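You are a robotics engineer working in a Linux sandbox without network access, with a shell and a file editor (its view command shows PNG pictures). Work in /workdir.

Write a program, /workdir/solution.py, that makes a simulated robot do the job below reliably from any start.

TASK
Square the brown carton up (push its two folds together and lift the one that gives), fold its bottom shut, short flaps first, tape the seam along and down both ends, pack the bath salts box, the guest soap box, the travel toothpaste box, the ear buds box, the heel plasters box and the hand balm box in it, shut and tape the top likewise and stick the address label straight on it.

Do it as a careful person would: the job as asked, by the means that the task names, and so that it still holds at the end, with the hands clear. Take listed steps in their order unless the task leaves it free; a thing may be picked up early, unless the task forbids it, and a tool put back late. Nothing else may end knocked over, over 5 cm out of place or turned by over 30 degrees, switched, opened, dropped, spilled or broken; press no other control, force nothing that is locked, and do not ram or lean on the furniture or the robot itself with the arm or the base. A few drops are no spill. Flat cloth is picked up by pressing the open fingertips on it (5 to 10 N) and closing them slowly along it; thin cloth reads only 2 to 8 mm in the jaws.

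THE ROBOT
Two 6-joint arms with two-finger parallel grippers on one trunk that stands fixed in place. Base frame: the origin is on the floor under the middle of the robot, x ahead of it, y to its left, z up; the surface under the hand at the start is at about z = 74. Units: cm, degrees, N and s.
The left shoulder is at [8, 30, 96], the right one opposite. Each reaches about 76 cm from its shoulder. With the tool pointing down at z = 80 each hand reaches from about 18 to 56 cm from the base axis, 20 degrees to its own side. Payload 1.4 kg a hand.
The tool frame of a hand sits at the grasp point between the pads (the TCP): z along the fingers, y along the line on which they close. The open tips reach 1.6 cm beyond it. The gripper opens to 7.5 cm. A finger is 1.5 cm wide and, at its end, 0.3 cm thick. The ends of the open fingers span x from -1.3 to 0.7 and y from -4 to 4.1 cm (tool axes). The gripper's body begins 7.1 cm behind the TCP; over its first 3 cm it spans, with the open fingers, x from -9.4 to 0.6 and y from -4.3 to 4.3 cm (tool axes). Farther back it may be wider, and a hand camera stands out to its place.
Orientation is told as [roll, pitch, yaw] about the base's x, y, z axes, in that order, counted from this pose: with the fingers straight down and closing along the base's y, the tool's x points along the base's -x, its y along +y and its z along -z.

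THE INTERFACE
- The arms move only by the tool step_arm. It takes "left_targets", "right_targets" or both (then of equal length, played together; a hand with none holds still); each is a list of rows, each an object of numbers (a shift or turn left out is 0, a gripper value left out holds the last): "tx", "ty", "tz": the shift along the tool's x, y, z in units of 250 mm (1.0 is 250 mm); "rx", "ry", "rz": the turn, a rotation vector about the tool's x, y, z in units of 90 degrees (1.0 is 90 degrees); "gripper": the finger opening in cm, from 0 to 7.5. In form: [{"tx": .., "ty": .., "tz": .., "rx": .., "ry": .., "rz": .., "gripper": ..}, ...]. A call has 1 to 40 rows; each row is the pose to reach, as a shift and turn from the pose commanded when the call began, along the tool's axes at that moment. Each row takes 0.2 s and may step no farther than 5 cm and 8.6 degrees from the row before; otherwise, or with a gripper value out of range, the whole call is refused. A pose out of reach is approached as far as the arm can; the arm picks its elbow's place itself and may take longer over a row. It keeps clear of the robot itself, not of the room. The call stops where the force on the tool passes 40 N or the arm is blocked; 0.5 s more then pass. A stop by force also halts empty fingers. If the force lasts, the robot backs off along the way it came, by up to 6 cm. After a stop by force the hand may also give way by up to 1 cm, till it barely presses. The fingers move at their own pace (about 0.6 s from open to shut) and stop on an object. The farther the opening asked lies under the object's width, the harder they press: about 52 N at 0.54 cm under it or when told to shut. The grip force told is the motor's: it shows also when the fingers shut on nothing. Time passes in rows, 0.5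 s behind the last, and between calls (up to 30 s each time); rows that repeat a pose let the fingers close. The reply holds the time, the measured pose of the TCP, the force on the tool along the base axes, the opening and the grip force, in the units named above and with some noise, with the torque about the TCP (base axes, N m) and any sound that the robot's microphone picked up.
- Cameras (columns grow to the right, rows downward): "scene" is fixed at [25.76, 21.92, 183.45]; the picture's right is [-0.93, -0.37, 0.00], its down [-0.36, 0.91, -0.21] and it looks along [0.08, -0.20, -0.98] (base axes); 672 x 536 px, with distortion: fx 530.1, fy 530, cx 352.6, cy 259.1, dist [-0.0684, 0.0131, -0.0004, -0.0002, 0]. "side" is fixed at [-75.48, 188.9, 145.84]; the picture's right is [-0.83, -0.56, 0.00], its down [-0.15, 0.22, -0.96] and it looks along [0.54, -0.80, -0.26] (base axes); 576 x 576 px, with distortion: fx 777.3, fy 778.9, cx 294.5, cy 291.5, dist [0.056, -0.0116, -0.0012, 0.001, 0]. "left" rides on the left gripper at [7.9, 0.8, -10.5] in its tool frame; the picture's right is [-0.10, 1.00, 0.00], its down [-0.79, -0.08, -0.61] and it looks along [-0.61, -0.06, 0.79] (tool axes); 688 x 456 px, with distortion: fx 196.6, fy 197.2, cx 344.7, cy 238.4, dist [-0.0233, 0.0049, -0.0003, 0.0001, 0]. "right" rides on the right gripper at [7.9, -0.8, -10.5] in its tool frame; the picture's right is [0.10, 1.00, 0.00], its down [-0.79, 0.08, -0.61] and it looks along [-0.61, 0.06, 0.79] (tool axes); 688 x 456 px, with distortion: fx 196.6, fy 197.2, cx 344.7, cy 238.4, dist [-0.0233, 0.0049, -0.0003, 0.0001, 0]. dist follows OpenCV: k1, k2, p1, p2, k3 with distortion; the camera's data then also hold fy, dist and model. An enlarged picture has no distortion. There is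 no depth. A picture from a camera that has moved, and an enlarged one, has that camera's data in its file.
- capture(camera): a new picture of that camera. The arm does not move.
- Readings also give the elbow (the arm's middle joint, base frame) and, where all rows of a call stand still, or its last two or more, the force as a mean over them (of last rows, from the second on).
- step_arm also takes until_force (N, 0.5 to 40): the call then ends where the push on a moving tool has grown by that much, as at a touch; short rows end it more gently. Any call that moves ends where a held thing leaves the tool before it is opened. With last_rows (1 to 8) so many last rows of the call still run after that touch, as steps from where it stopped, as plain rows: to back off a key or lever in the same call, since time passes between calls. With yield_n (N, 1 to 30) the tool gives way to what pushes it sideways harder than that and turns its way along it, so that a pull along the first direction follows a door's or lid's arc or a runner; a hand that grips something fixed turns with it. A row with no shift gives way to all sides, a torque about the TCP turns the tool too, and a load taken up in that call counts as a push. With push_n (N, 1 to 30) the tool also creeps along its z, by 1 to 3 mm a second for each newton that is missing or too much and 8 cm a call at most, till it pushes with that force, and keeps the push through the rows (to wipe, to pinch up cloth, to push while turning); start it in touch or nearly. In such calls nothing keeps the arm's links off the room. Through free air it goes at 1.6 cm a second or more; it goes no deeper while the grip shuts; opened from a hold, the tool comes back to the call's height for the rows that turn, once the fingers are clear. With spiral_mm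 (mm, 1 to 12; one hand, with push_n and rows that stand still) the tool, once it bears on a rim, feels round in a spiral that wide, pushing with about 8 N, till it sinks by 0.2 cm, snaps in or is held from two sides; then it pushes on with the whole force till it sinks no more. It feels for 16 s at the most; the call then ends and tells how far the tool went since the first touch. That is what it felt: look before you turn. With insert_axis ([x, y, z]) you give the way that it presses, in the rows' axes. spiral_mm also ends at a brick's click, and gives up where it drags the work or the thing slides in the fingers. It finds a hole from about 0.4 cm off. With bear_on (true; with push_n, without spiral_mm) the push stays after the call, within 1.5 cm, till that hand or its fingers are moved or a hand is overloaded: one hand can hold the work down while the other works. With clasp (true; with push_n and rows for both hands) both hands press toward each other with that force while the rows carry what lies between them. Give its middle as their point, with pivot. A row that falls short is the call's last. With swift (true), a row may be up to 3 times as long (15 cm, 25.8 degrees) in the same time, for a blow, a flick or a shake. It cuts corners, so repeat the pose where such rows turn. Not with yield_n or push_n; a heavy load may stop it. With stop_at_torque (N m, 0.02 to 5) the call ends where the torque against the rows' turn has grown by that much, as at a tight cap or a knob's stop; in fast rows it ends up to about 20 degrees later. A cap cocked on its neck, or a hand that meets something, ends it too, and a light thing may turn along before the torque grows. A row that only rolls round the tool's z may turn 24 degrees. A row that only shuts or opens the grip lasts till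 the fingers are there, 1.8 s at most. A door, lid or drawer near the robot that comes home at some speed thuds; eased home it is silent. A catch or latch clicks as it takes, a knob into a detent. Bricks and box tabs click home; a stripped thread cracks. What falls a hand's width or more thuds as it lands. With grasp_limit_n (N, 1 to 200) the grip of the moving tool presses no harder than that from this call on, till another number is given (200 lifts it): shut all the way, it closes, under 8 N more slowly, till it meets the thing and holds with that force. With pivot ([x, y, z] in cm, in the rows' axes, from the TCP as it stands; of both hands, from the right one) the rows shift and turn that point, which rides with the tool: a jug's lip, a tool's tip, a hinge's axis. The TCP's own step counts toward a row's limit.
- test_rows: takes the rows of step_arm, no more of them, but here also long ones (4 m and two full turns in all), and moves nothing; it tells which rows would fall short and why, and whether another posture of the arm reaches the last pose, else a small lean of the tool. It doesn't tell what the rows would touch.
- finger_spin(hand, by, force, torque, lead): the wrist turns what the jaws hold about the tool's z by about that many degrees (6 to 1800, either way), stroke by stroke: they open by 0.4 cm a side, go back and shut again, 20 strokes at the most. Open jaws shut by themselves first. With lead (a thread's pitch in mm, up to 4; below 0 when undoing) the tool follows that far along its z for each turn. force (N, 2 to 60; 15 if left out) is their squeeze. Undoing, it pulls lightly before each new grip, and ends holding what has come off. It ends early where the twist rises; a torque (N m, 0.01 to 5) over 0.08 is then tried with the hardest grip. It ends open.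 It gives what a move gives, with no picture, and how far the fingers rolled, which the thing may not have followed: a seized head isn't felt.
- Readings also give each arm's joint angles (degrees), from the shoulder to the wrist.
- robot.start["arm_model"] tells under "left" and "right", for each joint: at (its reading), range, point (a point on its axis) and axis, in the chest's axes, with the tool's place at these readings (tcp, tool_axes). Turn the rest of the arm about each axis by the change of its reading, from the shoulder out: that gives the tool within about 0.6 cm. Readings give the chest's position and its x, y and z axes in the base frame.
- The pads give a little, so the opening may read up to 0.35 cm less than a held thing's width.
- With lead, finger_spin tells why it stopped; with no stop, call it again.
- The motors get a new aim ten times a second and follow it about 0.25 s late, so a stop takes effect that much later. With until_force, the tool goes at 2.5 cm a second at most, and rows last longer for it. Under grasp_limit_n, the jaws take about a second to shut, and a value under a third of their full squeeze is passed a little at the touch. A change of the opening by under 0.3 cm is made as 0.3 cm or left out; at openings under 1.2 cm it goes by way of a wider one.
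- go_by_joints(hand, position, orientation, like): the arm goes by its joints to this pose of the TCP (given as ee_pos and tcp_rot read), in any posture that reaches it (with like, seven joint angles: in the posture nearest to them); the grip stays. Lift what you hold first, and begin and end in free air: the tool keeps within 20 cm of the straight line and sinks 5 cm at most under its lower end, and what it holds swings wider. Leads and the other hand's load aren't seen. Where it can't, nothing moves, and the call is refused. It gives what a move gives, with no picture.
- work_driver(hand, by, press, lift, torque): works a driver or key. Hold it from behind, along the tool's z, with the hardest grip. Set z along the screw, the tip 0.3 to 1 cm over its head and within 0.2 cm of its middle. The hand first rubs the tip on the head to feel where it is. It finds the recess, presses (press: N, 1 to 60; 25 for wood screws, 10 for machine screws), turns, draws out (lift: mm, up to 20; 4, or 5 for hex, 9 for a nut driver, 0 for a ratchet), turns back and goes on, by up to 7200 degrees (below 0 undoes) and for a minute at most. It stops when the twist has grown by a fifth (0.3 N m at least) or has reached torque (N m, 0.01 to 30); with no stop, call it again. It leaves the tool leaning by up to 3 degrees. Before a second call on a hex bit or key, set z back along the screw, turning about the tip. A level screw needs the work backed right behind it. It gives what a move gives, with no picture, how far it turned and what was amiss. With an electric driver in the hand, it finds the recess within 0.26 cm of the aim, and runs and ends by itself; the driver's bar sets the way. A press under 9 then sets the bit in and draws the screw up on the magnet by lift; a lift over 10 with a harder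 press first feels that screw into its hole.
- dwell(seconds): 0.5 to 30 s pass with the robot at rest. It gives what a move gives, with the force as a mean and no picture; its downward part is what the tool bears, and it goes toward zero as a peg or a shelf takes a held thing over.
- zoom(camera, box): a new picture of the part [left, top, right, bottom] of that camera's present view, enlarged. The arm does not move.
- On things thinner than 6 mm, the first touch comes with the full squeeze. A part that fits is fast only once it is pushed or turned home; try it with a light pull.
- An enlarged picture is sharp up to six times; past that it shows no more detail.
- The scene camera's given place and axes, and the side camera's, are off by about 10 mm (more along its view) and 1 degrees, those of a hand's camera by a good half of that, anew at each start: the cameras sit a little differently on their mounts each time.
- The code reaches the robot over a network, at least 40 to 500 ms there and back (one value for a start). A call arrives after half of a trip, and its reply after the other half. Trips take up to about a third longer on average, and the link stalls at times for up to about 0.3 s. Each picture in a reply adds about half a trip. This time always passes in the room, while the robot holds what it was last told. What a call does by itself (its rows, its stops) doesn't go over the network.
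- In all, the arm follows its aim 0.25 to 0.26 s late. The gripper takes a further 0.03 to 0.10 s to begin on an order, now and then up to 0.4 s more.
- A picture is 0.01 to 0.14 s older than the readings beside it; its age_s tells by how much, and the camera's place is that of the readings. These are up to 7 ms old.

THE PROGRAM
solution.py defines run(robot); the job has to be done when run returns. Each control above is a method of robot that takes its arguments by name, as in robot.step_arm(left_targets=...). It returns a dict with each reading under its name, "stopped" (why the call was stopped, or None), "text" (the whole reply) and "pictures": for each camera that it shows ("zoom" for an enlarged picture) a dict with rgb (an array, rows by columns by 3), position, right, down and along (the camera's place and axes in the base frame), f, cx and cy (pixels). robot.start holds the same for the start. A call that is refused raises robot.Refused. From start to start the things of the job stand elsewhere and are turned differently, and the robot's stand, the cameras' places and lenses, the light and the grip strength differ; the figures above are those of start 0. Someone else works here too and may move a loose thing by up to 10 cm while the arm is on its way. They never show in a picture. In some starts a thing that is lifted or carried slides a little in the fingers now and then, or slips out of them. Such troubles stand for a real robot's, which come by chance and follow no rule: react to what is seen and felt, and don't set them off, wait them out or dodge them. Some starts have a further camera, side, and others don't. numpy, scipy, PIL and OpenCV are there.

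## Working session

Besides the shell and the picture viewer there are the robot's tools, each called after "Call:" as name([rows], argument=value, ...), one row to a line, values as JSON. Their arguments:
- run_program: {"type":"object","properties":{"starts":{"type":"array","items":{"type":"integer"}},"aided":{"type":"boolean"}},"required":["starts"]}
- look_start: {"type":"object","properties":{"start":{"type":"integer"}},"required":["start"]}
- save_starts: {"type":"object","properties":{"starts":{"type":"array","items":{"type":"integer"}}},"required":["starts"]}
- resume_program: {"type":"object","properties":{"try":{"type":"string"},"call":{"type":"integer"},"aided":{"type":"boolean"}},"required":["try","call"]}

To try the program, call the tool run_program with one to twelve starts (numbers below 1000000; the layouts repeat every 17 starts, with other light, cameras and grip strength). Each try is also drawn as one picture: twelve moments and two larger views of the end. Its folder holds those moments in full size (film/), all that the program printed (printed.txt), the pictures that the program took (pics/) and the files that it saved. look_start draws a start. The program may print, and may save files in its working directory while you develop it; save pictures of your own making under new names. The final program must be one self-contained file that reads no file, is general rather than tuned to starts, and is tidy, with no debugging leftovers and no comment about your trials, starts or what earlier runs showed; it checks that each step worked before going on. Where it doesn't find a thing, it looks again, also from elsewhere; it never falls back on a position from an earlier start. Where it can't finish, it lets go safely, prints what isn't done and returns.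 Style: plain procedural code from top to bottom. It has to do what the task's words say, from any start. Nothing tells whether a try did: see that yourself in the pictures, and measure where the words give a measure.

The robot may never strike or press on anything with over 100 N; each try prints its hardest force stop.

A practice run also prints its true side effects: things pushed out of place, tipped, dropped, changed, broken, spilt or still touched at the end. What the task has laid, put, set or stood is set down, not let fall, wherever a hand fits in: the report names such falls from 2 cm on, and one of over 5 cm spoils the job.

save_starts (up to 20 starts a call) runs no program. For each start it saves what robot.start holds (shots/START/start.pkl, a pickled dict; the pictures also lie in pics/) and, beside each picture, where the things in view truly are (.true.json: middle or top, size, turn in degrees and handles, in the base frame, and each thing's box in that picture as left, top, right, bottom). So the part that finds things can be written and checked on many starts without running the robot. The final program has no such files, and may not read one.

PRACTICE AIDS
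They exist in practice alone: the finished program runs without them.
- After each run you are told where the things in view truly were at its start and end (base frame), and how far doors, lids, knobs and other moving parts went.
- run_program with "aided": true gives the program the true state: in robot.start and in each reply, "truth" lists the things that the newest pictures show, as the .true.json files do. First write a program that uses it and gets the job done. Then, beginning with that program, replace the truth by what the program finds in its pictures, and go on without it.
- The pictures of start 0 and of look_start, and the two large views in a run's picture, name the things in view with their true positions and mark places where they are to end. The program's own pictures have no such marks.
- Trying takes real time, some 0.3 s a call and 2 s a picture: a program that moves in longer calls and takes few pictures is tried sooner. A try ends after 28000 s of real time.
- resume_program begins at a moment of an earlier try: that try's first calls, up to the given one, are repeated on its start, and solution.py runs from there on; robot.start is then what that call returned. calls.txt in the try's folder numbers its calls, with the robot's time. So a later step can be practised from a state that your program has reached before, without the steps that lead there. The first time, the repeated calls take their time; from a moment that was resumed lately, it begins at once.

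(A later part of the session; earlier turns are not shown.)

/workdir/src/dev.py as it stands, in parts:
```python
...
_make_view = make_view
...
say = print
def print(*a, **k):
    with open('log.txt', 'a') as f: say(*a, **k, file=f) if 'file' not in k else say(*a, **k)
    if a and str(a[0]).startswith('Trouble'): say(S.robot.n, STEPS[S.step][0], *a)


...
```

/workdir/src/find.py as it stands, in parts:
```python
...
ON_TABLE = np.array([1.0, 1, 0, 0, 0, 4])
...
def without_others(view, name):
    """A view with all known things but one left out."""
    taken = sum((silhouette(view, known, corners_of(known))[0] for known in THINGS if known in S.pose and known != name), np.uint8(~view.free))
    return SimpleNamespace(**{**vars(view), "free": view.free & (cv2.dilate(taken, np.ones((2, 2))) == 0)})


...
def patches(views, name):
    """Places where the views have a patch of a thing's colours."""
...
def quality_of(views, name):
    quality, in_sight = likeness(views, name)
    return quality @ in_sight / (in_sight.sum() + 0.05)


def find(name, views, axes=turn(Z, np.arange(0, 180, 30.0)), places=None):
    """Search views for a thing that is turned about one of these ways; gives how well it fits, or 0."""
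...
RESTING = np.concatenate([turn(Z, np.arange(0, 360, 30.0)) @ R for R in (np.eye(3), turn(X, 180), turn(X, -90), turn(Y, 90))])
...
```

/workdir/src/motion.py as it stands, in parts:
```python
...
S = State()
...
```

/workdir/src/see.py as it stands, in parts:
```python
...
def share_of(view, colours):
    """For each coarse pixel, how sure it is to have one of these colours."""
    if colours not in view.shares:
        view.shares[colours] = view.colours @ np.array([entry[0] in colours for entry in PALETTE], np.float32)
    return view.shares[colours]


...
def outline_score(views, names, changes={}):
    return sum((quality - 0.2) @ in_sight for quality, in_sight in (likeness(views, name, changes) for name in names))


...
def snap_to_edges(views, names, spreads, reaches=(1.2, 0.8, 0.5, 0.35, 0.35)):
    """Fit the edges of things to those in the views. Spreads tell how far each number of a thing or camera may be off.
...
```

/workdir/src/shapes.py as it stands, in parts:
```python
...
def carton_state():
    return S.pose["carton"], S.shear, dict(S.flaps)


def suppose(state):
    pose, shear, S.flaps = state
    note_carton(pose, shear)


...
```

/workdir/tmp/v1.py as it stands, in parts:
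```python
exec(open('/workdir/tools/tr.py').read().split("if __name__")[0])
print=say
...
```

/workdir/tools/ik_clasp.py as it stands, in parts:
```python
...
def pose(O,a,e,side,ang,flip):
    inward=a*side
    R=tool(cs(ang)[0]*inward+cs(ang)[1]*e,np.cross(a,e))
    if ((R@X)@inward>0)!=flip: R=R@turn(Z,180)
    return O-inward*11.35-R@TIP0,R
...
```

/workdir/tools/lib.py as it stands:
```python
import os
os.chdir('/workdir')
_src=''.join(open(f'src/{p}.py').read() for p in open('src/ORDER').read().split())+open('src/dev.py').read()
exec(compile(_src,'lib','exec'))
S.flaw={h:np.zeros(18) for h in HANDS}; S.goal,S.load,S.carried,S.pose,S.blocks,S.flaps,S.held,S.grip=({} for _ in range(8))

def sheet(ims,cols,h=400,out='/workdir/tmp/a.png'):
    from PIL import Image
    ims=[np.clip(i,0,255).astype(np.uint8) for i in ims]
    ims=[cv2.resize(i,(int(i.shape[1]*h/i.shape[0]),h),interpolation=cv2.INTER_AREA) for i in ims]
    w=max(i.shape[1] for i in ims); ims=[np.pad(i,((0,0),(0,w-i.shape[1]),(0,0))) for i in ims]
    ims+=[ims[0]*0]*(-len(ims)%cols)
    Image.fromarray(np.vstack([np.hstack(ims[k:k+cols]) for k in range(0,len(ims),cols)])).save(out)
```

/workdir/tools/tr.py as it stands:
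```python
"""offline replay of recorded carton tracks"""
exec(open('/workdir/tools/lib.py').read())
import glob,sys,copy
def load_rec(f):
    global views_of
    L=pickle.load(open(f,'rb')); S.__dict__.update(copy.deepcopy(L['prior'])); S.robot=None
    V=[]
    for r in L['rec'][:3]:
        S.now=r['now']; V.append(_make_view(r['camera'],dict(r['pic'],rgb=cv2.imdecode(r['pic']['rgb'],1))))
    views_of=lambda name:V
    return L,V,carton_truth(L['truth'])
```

View /workdir/tmp/a.png

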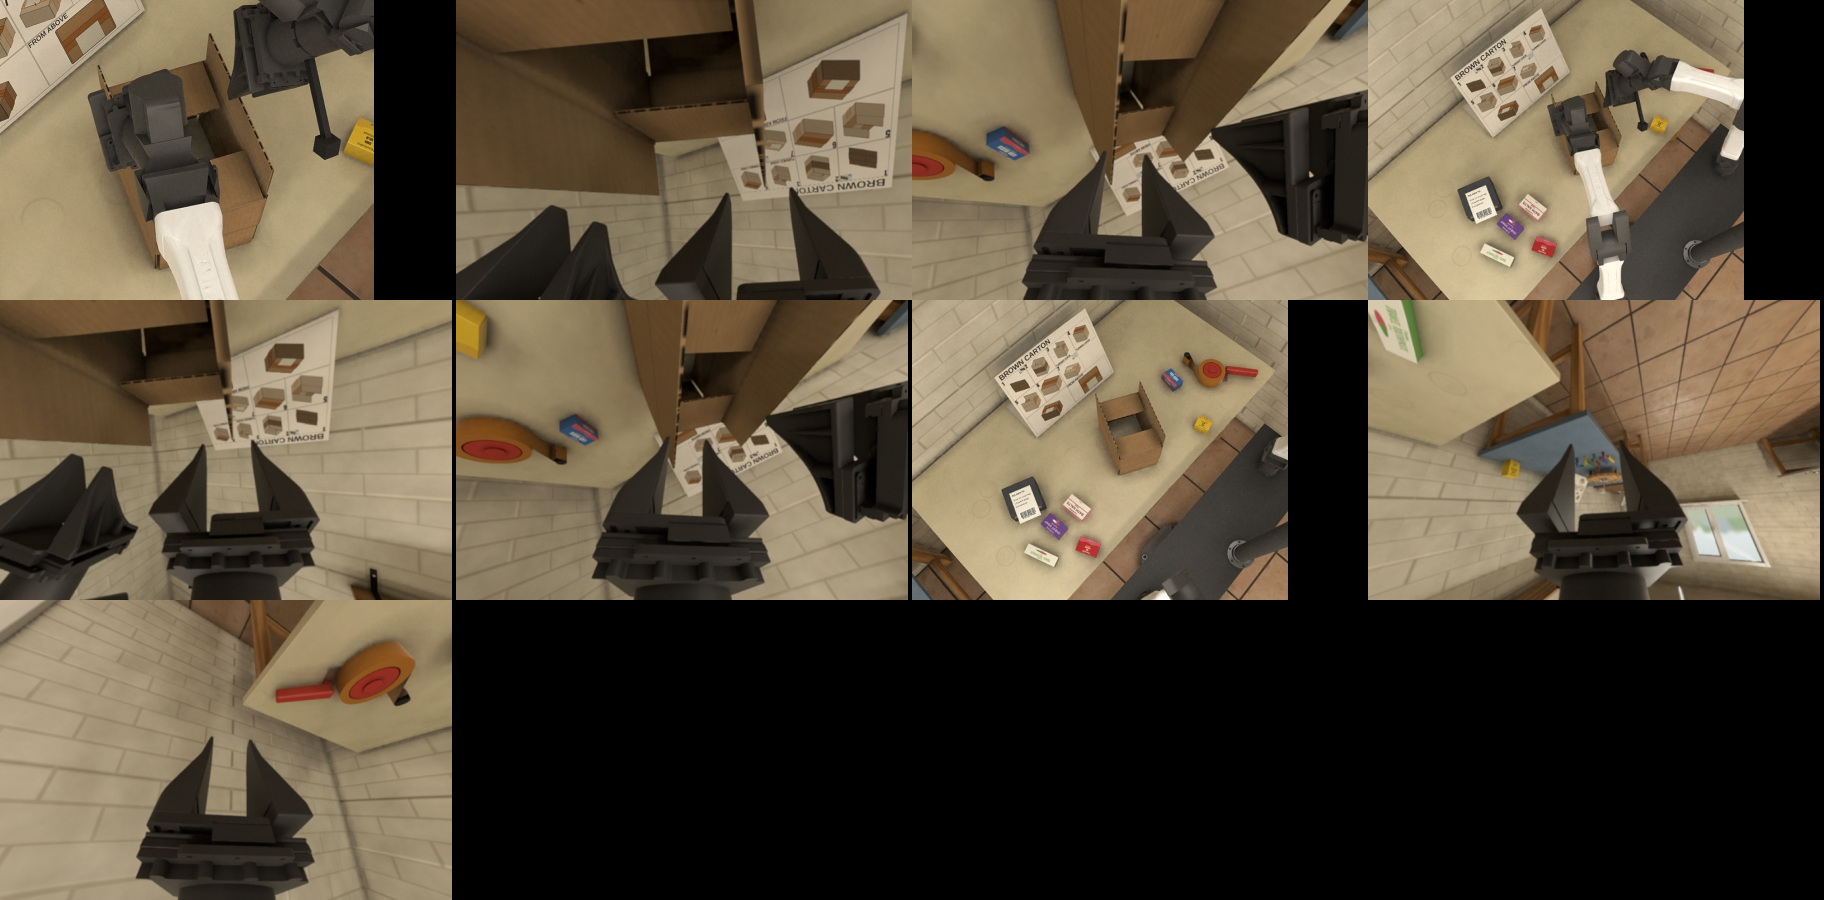

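```bash
cd /workdir && export OMP_NUM_THREADS=1 OPENBLAS_NUM_THREADS=1; grep -n "stayed(\|track(" src/*.py | grep -v "^src/dev\|def " | cut -c1-120 | grep stayed; cat src/shapes.py | sed -n 60,157p; cat > tmp/f1.py <<'E'
exec(open('tools/tr.py').read())
L,V,T=load_rec('runs/110_start20/rec_0284_track.pkl')
W=[]
for r in L['rec'][6:9]:
    S.now=r['now']; W.append(_make_view(r['camera'],dict(r['pic'],rgb=cv2.imdecode(r['pic']['rgb'],1))))
exp=carton_state()
views=[without_others(v,'carton') for v in W]
print('true', quality_of(views,'carton'), outline_score(views,['carton']), snap_to_edges(W,['carton'],{'carton':3*ON_TABLE}), patches(views,'carton'), S.pose['carton'][0])
suppose(exp)
print(find('carton',W,RESTING), S.pose.get('carton'))
E
python3 tmp/f1.py
```

```text
src/find.py:299:    return stayed(name)
src/fold.py:146:    stayed("carton")
src/fold.py:226:    stayed("carton")
src/fold.py:267:    stayed("carton")
src/label.py:29:    stayed("label")
src/square.py:70:    stayed("carton")
src/tape.py:31:    stayed("gun")
src/turn.py:42:    pose = compose(stayed("carton"), pose)
            x, y, z = abs(R.T @ (points - centre).T) - half[:, None]
            outside = np.sqrt(np.maximum(x, 0) ** 2 + np.maximum(y, 0) ** 2 + np.maximum(z, 0) ** 2)
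            distance = outside + np.minimum(np.maximum(x, np.maximum(y, z)), 0)
            least = np.minimum(least, (distance.reshape(balls.shape[:-1]) - balls[..., 3]).min(-1))
    return least


def apart(a, b):
    """The least distance between two sets of balls."""
    p, q = a[..., :3], b[..., :3]
    squares = (p * p).sum(-1)[..., None] + (q * q).sum(-1)[..., None, :] - 2 * p @ transposed(q)
    return (np.sqrt(np.maximum(squares, 0)) - a[..., 3:] - b[..., None, :, 3]).min((-1, -2))


TABLE_TOP = block((70, 0, TABLE - 5), (55, 90, 5))
STAND = block((0, 0, 86.3), (18.5, 42.5, 3.2))
MAST = block((-2.5, 0, 125), (4, 4, 40))

# The carton's frame: x to its right wall, y to its front wall, z to its top. Its shear is 90 when square.
WALL = 0.35
LONG, WIDE, HIGH = 11.35, 7.85, 5.05
FLAP = 7.55
SHORT_FACES, LONG_FACES = ("left", "right"), ("back", "front")
ENDS = {"top": 1.0, "bottom": -1.0}


def wall_frame(face, shear=90.0):
    """A wall's middle and its outward normal in the carton's frame."""
    c, s = cos_sin(shear)
    sign = 1.0 if face in ("right", "front") else -1.0
    inner, out = ((LONG - WALL) * X, np.array([s, c, 0])) if face in SHORT_FACES else ((WIDE - WALL) * np.array([-c, s, 0]), Y)
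    return sign * (inner + WALL / 2 * out), sign * out


def flap_frame(face, end, angle, shear=90.0):
    """A flap's pose in the carton's frame: x along its hinge, y to its free edge, z out of its outer face."""
    middle, out = wall_frame(face, shear)
    up = ENDS[end] * Z
    c, s = cos_sin(vec(angle))
    edge, normal = c * up - s * out, c * out + s * up
    return middle + up * (HIGH - WALL * (face in SHORT_FACES)), axes_of(np.cross(edge, normal), edge, normal)


def flap_block(face, end, angle, shear=90.0):
    hinge, axes = flap_frame(face, end, angle, shear)
    return block(hinge + axes[:, 1] * FLAP / 2, (7.2 if face in SHORT_FACES else 10.7, FLAP / 2, WALL / 2), axes)


def carton_parts(flaps, shear=90.0):
    """Blocks of the walls and of each flap; flaps maps (face, end) to an angle from the wall's line."""
    parts = {"walls": []}
    for face in SHORT_FACES + LONG_FACES:
        middle, out = wall_frame(face, shear)
        half = (WIDE - WALL, HIGH - WALL, WALL / 2) if face in SHORT_FACES else (LONG - WALL, HIGH, WALL / 2)
        parts["walls"].append(block(middle, half, axes_of(np.cross(Z, out), Z, out)))
        for end in ENDS:
            parts[face, end] = [flap_block(face, end, flaps.get((face, end), 0.0), shear)]
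    return parts


CARTON_PARTS = tuple(carton_parts({}))


def note_carton(pose, shear=None):
    S.pose["carton"], S.shear = pose[:2], shear or S.shear
    for name, blocks in carton_parts(S.flaps, S.shear).items():
        S.blocks[name] = blocks_at(pose, blocks)


def carton_state():
    return S.pose["carton"], S.shear, dict(S.flaps)


def suppose(state):
    pose, shear, S.flaps = state
    note_carton(pose, shear)


def supposing(pose, judge, flaps={}):
    """What a function gives if the carton stands square at this pose, with some flaps at other angles."""
    before = carton_state()
    suppose((pose, 90.0, {**S.flaps, **flaps}))
    try:
        return judge()
    finally:
        suppose(before)


def on_table(pose, blocks):
    """The pose at the height where these blocks of it rest on the table."""
    places, axes, halves = map(np.array, zip(*blocks))
    return shifted(pose, (TABLE - (point_of(pose, places)[:, 2] - (abs(pose[1][2] @ axes) * halves).sum(1)).min()) * Z)


def standing(x, y, heading, end):
    """The carton's pose when it stands with this end up: on its open top flaps, or on its shut bottom."""
    along, top = toward(heading), ENDS[end] * Z
    return vec(x, y, TABLE + HIGH + (WALL / 2 if end == "top" else FLAP)), axes_of(along, np.cross(top, along), top)
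```

```bash
cd /workdir && export OMP_NUM_THREADS=1 OPENBLAS_NUM_THREADS=1; sed -n 304,320p src/dev.py; tail -3 log.txt | cut -c1-900
```

```text
say = print


def print(*a, **k):
    with open('log.txt', 'a') as f: say(*a, **k, file=f) if 'file' not in k else say(*a, **k)
    if a and str(a[0]).startswith('Trouble'): say(S.robot.n, STEPS[S.step][0], *a)


def inspect_ends(tag=''):
    c, t = S.pose['carton'][0], seam_direction()
    snap(tag + '0', c, 34, ('scene',))
    for hand, sign in (('right', -1), ('left', 1)):
        wall = c + sign * LONG * t
        pose = viewpoint(hand, wall + vec(*grid((0,), (0,), (-4, 4))), sign * t)
        go(hand, pose); close_up(tag + hand, hand, wall, 18); stand_by(hand)
 [ 61.    71.    74.62]
 [ 21.   -29.    74.62]] [50.05 -7.09 86.6 ]
0 None
```

```bash
cd /workdir && export OMP_NUM_THREADS=1 OPENBLAS_NUM_THREADS=1; tail -8 log.txt | cut -c1-900; rm -f log.txt; grep -n "def patches" -A8 src/find.py | head -3; python3 - <<'E'
exec(open('tools/tr.py').read())
L,V,T=load_rec('runs/110_start20/rec_0284_track.pkl')
W=[]
for r in L['rec'][6:9]:
    S.now=r['now']; W.append(_make_view(r['camera'],dict(r['pic'],rgb=cv2.imdecode(r['pic']['rgb'],1))))
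v=W[0]
sheet([v.rgb, np.dstack([share_of(v,'brown tape')*255]*3), np.dstack([share_of(v,'floor')*255]*3)],3,400)
say(S.white)
E
```

```text
<class 'dict'>
{'name': 'address label', 'centre': [63.1, 33.4, 81.5], 'size': [7.6, 11.4, 0.0], 'yaw': -91.0, 'tilt': 0, 'foot_top_z': [81.4, 81.6], 'box': [98, 274, 166, 340]}
[('scene', 274), ('left', 275), ('right', 276), ('scene', 277), ('left', 278), ('right', 279), ('scene', 282), ('left', 283), ('right', 284)]
true 0.7968065316681886 0.5685808598163651 {'carton': 0.9015151515151515} [[ 51.   -11.    74.62]
 [ 24.    71.    74.62]
 [ 61.    71.    74.62]
 [ 21.   -29.    74.62]] [50.05 -7.09 86.6 ]
0 None
70:def patches(views, name):
71-    """Places where the views have a patch of a thing's colours."""
72-    places = vec(*np.meshgrid(np.arange(10, 92), np.arange(-72, 72)), THINGS[name].height)
{'scene': array([5.24, 5.14, 4.9 ]), 'left': array([5.23, 5.13, 4.87]), 'right': array([5.09, 4.96, 4.69])}
```

View /workdir/tmp/a.png

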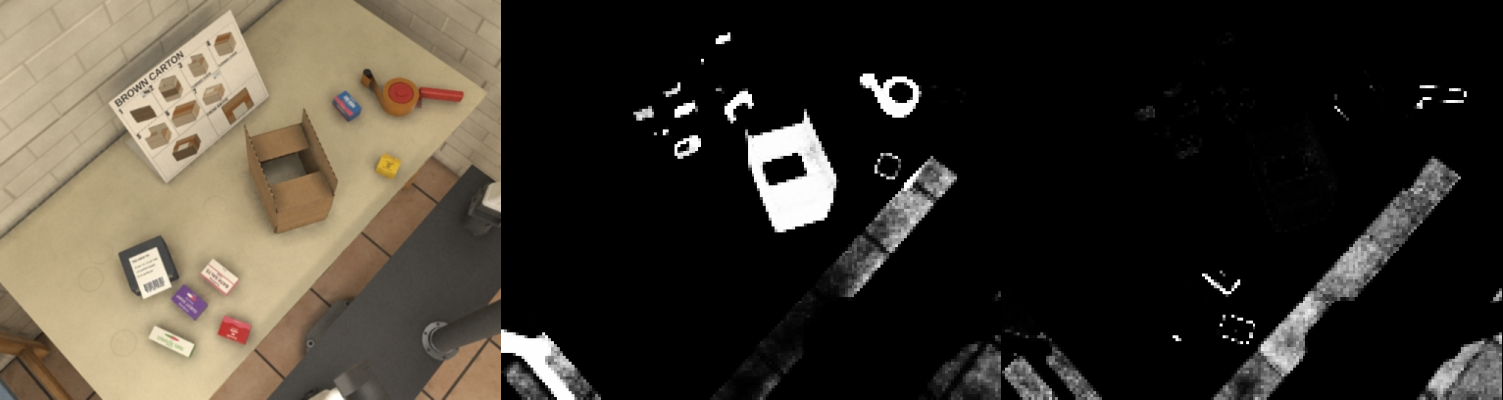

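```bash
cd /workdir && rm -f log.txt; grep -h "contrast" runs/110_start*/log.txt runs/105*/log.txt runs/10[6-9]*/log.txt | awk 'NF>10' | cut -c1-100 | sort -t[ -k3 | head -40
```

```text
434 contrast [4.4 5.6 8.  5.6 7.1] redder [-0.1 -0.1 -1.6 -0.2 -0.1]
906 contrast [6.6 6.2 5.2 4.6 3.2] redder [2.  2.  1.9 1.8 1.6]
482 contrast [6.3 6.2 5.5 4.4 3.5] redder [2.  2.  1.9 1.8 1.7]
447 contrast [6.4 6.4 6.2 6.5 6.7] redder [2.  2.  2.  2.  2.1]
455 contrast [6.7 6.7 6.7 6.8 7. ] redder [2.  2.  2.  2.  2.1]
909 contrast [6.7 6.5 6.8 7.1 6.4] redder [2.  2.  2.  2.1 2. ]
440 contrast [6.6 7.  6.7 7.  7.3] redder [2.  2.  2.1 2.1 2.1]
502 contrast [6.8 6.9 6.6 6.7 6.3] redder [2.  2.1 2.  2.  2. ]
932 contrast [6.9 7.  7.  6.7 6.8] redder [2.  2.1 2.1 2.1 2. ]
939 contrast [6.5 5.7 5.1 4.4 2.6] redder [2.1 2.  1.9 1.8 1.4]
413 contrast [6.9 6.3 5.9 5.1 4.1] redder [2.1 2.  1.9 1.8 1.7]
402 contrast [6.7 6.8 6.7 7.  6.7] redder [2.1 2.  2.1 2.1 2.1]
1169 contrast [7.3 6.9 6.4 5.9 5.1] redder [2.1 2.1 2.  2.  1.8]
1013 contrast [6.9 7.  6.8 6.2 5.2] redder [2.1 2.1 2.  2.  1.9]
925 contrast [6.8 6.7 6.5 7.  7. ] redder [2.1 2.1 2.  2.1 2. ]
865 contrast [7.1 6.9 6.9 6.9 6.2] redder [2.1 2.2 2.1 2.1 2. ]
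```

```bash
cd /workdir && grep -h "contrast" runs/110_start*/log.txt runs/105*/log.txt runs/10[6-9]*/log.txt | python3 -c "
import sys,re
for l in sys.stdin:
    a=[list(map(float,x.split())) for x in re.findall(r'\[([^\]]*)\]',l)]
    if len(a)==2 and len(a[0])==3 and min(a[1])<1.0: print(l.strip())
"; sed -n 1,60p src/turn.py; sed -n 60,124p src/square.py
```

```text
459 contrast [1.  1.1 1.5] redder [0.9 0.8 0.7]
919 contrast [1.1 1.3 1.4] redder [0.9 0.9 0.8]
440 contrast [0.  0.3 0.2] redder [ 0. -0. -0.]
1023 contrast [0.7 1.  1.9] redder [0.7 0.7 0.8]
494 contrast [1.2 1.1 0.9] redder [1.  0.8 0.7]
949 contrast [0.9 0.9 1.3] redder [0.8 0.7 0.8]
425 contrast [1.1 1.1 1.2] redder [0.9 1.  0.9]
916 contrast [0.9 0.9 1.4] redder [0.9 0.8 0.7]
414 contrast [6.3 6.7 6.9] redder [-0.2 -0.3 -0.2]
875 contrast [1.3 1.  1.3] redder [1.  0.9 0.9]
467 contrast [6.6 6.9 7.2] redder [-0.3 -0.3 -0.3]
942 contrast [1.  1.1 1.4] redder [0.9 0.9 0.8]
450 contrast [8.3 4.6 3. ] redder [-0.4 -0.2  0.5]
935 contrast [1.5 2.3 2.6] redder [0.4 0.3 0.4]


# ---------------------------------------------------------------- moving and turning the carton

def carton_blocks(*without):
    return [one for name, blocks in carton_parts(S.flaps, S.shear).items() if name not in without for one in blocks]


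def carton_margin(poses):
    """How far the carton keeps from all else at these poses."""
    points = point_of(invert(S.pose["carton"]), edge_points("carton")[::3])
    balls = np.c_[points, np.zeros(len(points))]
    return min(clearance(moved(balls, pose), room(*CARTON_PARTS)[1:]) for pose in poses)


def tumble(start, angle, place, heading):
    """The carton's poses as it is turned about its long axis, just over the table, while it goes to a place and heading."""
    spin = wrap(heading - heading_of(start[1][:, 0]), 180)
    return [shifted(on_table((start[0] + t * (place - start[0]), turn(Z, t * spin) @ start[1] @ turn(X, t * angle)), carton_blocks()),
                    0.2 * (0 < t < 1) * Z) for t in np.linspace(0, 1, 7)]


def flap_grips(face, end, alongs=(-4, 0, 4)):
    return compose(flap_frame(face, end, S.flaps.get((face, end), 0.0), S.shear), pinches(1.5, alongs))


def best_grip(hand, face, end, poses):
    """The margin and the pose, in the carton's frame, of the pinch of a flap that leaves most room through all these poses."""
    grips = flap_grips(face, end)
    margins = [margin(hand, compose(pose, grips), hand_balls(4.0), room(*CARTON_PARTS)) for pose in poses]
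    margins.append(2 * clearance(moved(hand_balls(4.0, -0.5), compose(poses[0], grips)), blocks_at(S.pose["carton"], carton_blocks((face, end)))))
    margins += [slack(hand, backed_off(compose(pose, grips))) / 6 for pose in (poses[0], poses[-1])]
    least = np.minimum.reduce(margins)
    k = np.argmax(np.minimum(least, 2.5) + 0.05 * np.mean(margins, 0))
    return least[k], pick(grips, k)


def reach_in(hand, pose, opening, back=4.5):
    """Bring the open fingers round a flap, after a last look at the carton."""
    fingers(**{hand: opening})
    go(hand, backed_off(pose, back))
    pose = compose(stayed("carton"), pose)
    move(**{hand: [pose]}, step=1.0)
    return pose


def pinched(*hands):
    require(all(0.1 < gap(hand) < 0.6 for hand in hands), "the fingers missed the flap")


def carry(hand, grip, poses):
    """Lead the pinched carton through its poses."""
    pinched(hand)
    move(**{hand: [compose(pose, grip) for pose in poses]}, step=1.2, swing=4.0, hold=2)
    dbg(fl('carried'))
    note_carton(poses[-1])


def leave_flap(hand):
    fingers(**{hand: 3.0})

def raised(row, by):
    return {hand: shifted(pose[:2], by * Z) for hand, pose in row.items()}


def take_by_folds(**style):
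    """Take the lying carton between the fingertips and slide it to where it is squared; gives that place and heading."""
    fingers(left=7.5 * ("roll" in style), right=0)
    for hand, pose in raised(reach_for_folds(**style)[1], 4).items():
        go(hand, pose)
    stayed("carton")
    (place, heading), target = flat_place(S.pose["carton"]), squaring_place()
    leans, outside = reach_for_folds(**style)
    move_both([raised(outside, 3), outside], step=0.8, hold=1)
    move_both([at_folds(place + t * (target[0] - place), heading + t * wrap(target[1] - heading), S.shear, push * (1 - S.shear / 100),
                        leans=leans + t * ((8, 10) - leans), **style)
               for t, push in ((0, 0), (0, 6), (0, 11), (0.25, 11), (0.5, 11), (0.75, 11), (1, 11))], step=0.9, swing=3.0)
    note_flat(*target, S.shear)
    dbg(fl('slid'))
    return target


def pry_open(roll, tilt, strength):
    """Push the folds of the flat carton together and lift the right one till the carton gapes."""
    place, heading = take_by_folds(roll=roll, tilt=tilt)

    def at(angle, push, down, out=0.0):
        return at_folds(place, heading, angle, push, down, tilt=tilt, out=out, roll=roll)

    for angle, push in PRYING:
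        move_both([at(max(angle, S.shear), strength * push, 6)], step=1.0, hold=1)
        dbg(fl(angle))
    rest(3.0)
    move_both([at(28, 6, 3), at(20, 0, 1), at(18, 0, 0, 2.0), raised(at(18, 0, 0, 3.0), 5)], step=1.0)
    note_flat(place, heading, 12.0)


def push_folds_together():
    """Push the folds together, lift the right one and lead it on well past square, since the creases spring back."""
    place, heading = take_by_folds()
    slide = max(place[1] + 3, 0) * toward(heading)
    rows = [at_folds(place + slid * slide, heading, *stage) for *stage, slid in SQUARING[SQUARING[:, 0] >= S.shear - 3]]
    move_both([row for row in rows for _ in range(2)], step=1.0)
    dbg(fl('pushed'))
    move([shifted(rows[-1]["left"][:2], 14 * unit(Z - toward(heading)))])
    rows = [at_folds(place + slide, heading, angle, 0, 0, down, -8)["right"] for angle, down in SPRING_BACK]
    move(right=[row for row in rows for _ in range(2)] + [shifted(rows[-1][:2], 5 * toward(heading) + 3 * Z)], step=1.0)
    note_flat(place + slide, heading, 88.0)


def square_up():
    track()
    for style in ((38, 12, 1.0), (43, 18, 1.1), (34, 6, 1.2)):
        if S.shear < 55:
            clear_table()
        if S.shear < 14:
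            pry_open(*style)
            stand_by(*HANDS)
            track()
        if 5.5 < S.shear < 55:
            clear_table()
            push_folds_together()
            stand_by(*HANDS)
            track()
    require(S.shear >= 55, "the carton stays flat")
```

```bash
cd /workdir && python3 - <<'E'
exec(open('tools/lib.py').read())
import glob
fs=glob.glob('runs/110_start*/s_0414_end*')+glob.glob('runs/110_start*/s_0467_end*')+glob.glob('runs/110_start*/s_0450_end*')
say(fs)
sheet([np.array(Image.open(f).convert('RGB')) for f in fs],3,200)
E
```

```text
[]Traceback (most recent call last):
  File "<stdin>", line 5, in <module>
  File "<string>", line 11, in sheet
ValueError: max() iterable argument is empty
```

View /workdir/tmp/a.png

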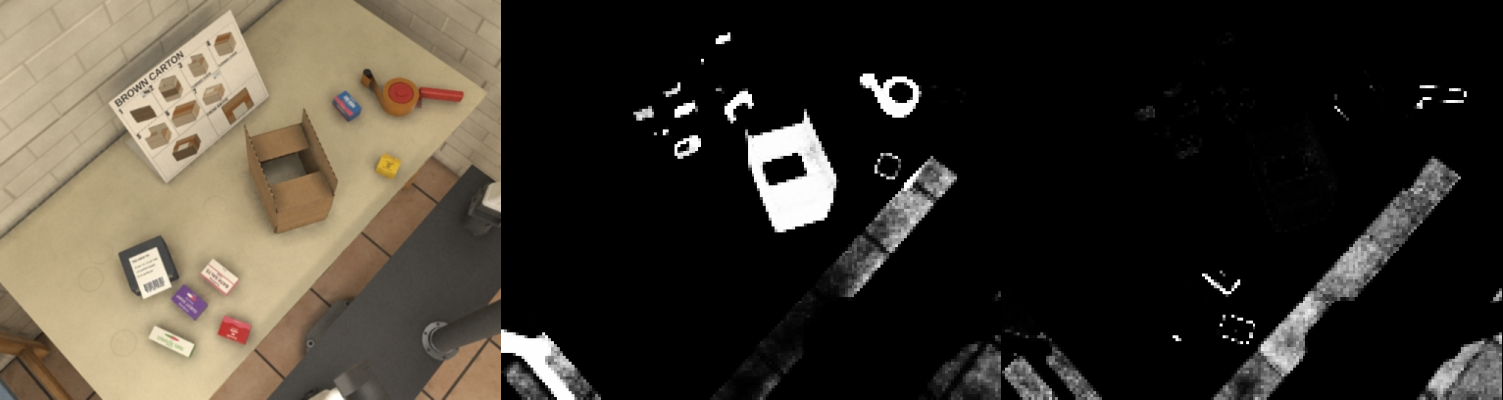

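```bash
cd /workdir && python3 - <<'E'
exec(open('tools/lib.py').read())
import glob
fs=[f for n in (413,414,415,466,467,468,449,450,451) for f in glob.glob(f'runs/1[01]*/s_0{n}_end*')]
say(fs)
sheet([np.array(Image.open(f).convert('RGB')) for f in fs],4,170)
E
```

```text
['runs/110_start17/s_0451_endleft.png']
```

View /workdir/tmp/a.png

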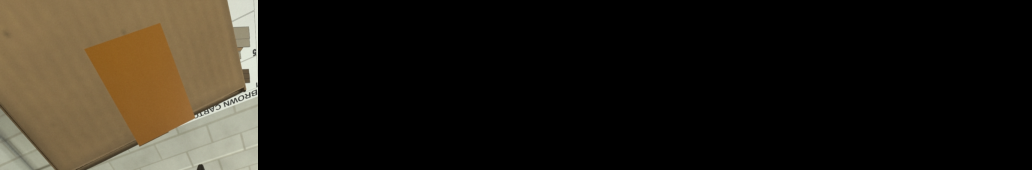

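```bash
cd /workdir && python3 - <<'E'
exec(open('tools/lib.py').read())
import glob,re
fs=[]
for f in glob.glob('runs/110_start*/log.txt'):
    for n in re.findall(r'^(\d+) contrast \[[^\]]*\] redder \[-0\.[234] -0\.[23] +-?0\.\d\]',open(f).read(),re.M):
        fs+=[g for k in range(int(n)-4,int(n)+1) for g in glob.glob(f[:-7]+f's_{k:04d}_end*')]
say(fs)
sheet([np.array(Image.open(f).convert('RGB')) for f in fs],4,170)
E
```

```text
['runs/110_start25/s_0412_endright.png', 'runs/110_start26/s_0465_endright.png', 'runs/110_start28/s_0448_endright.png']
```

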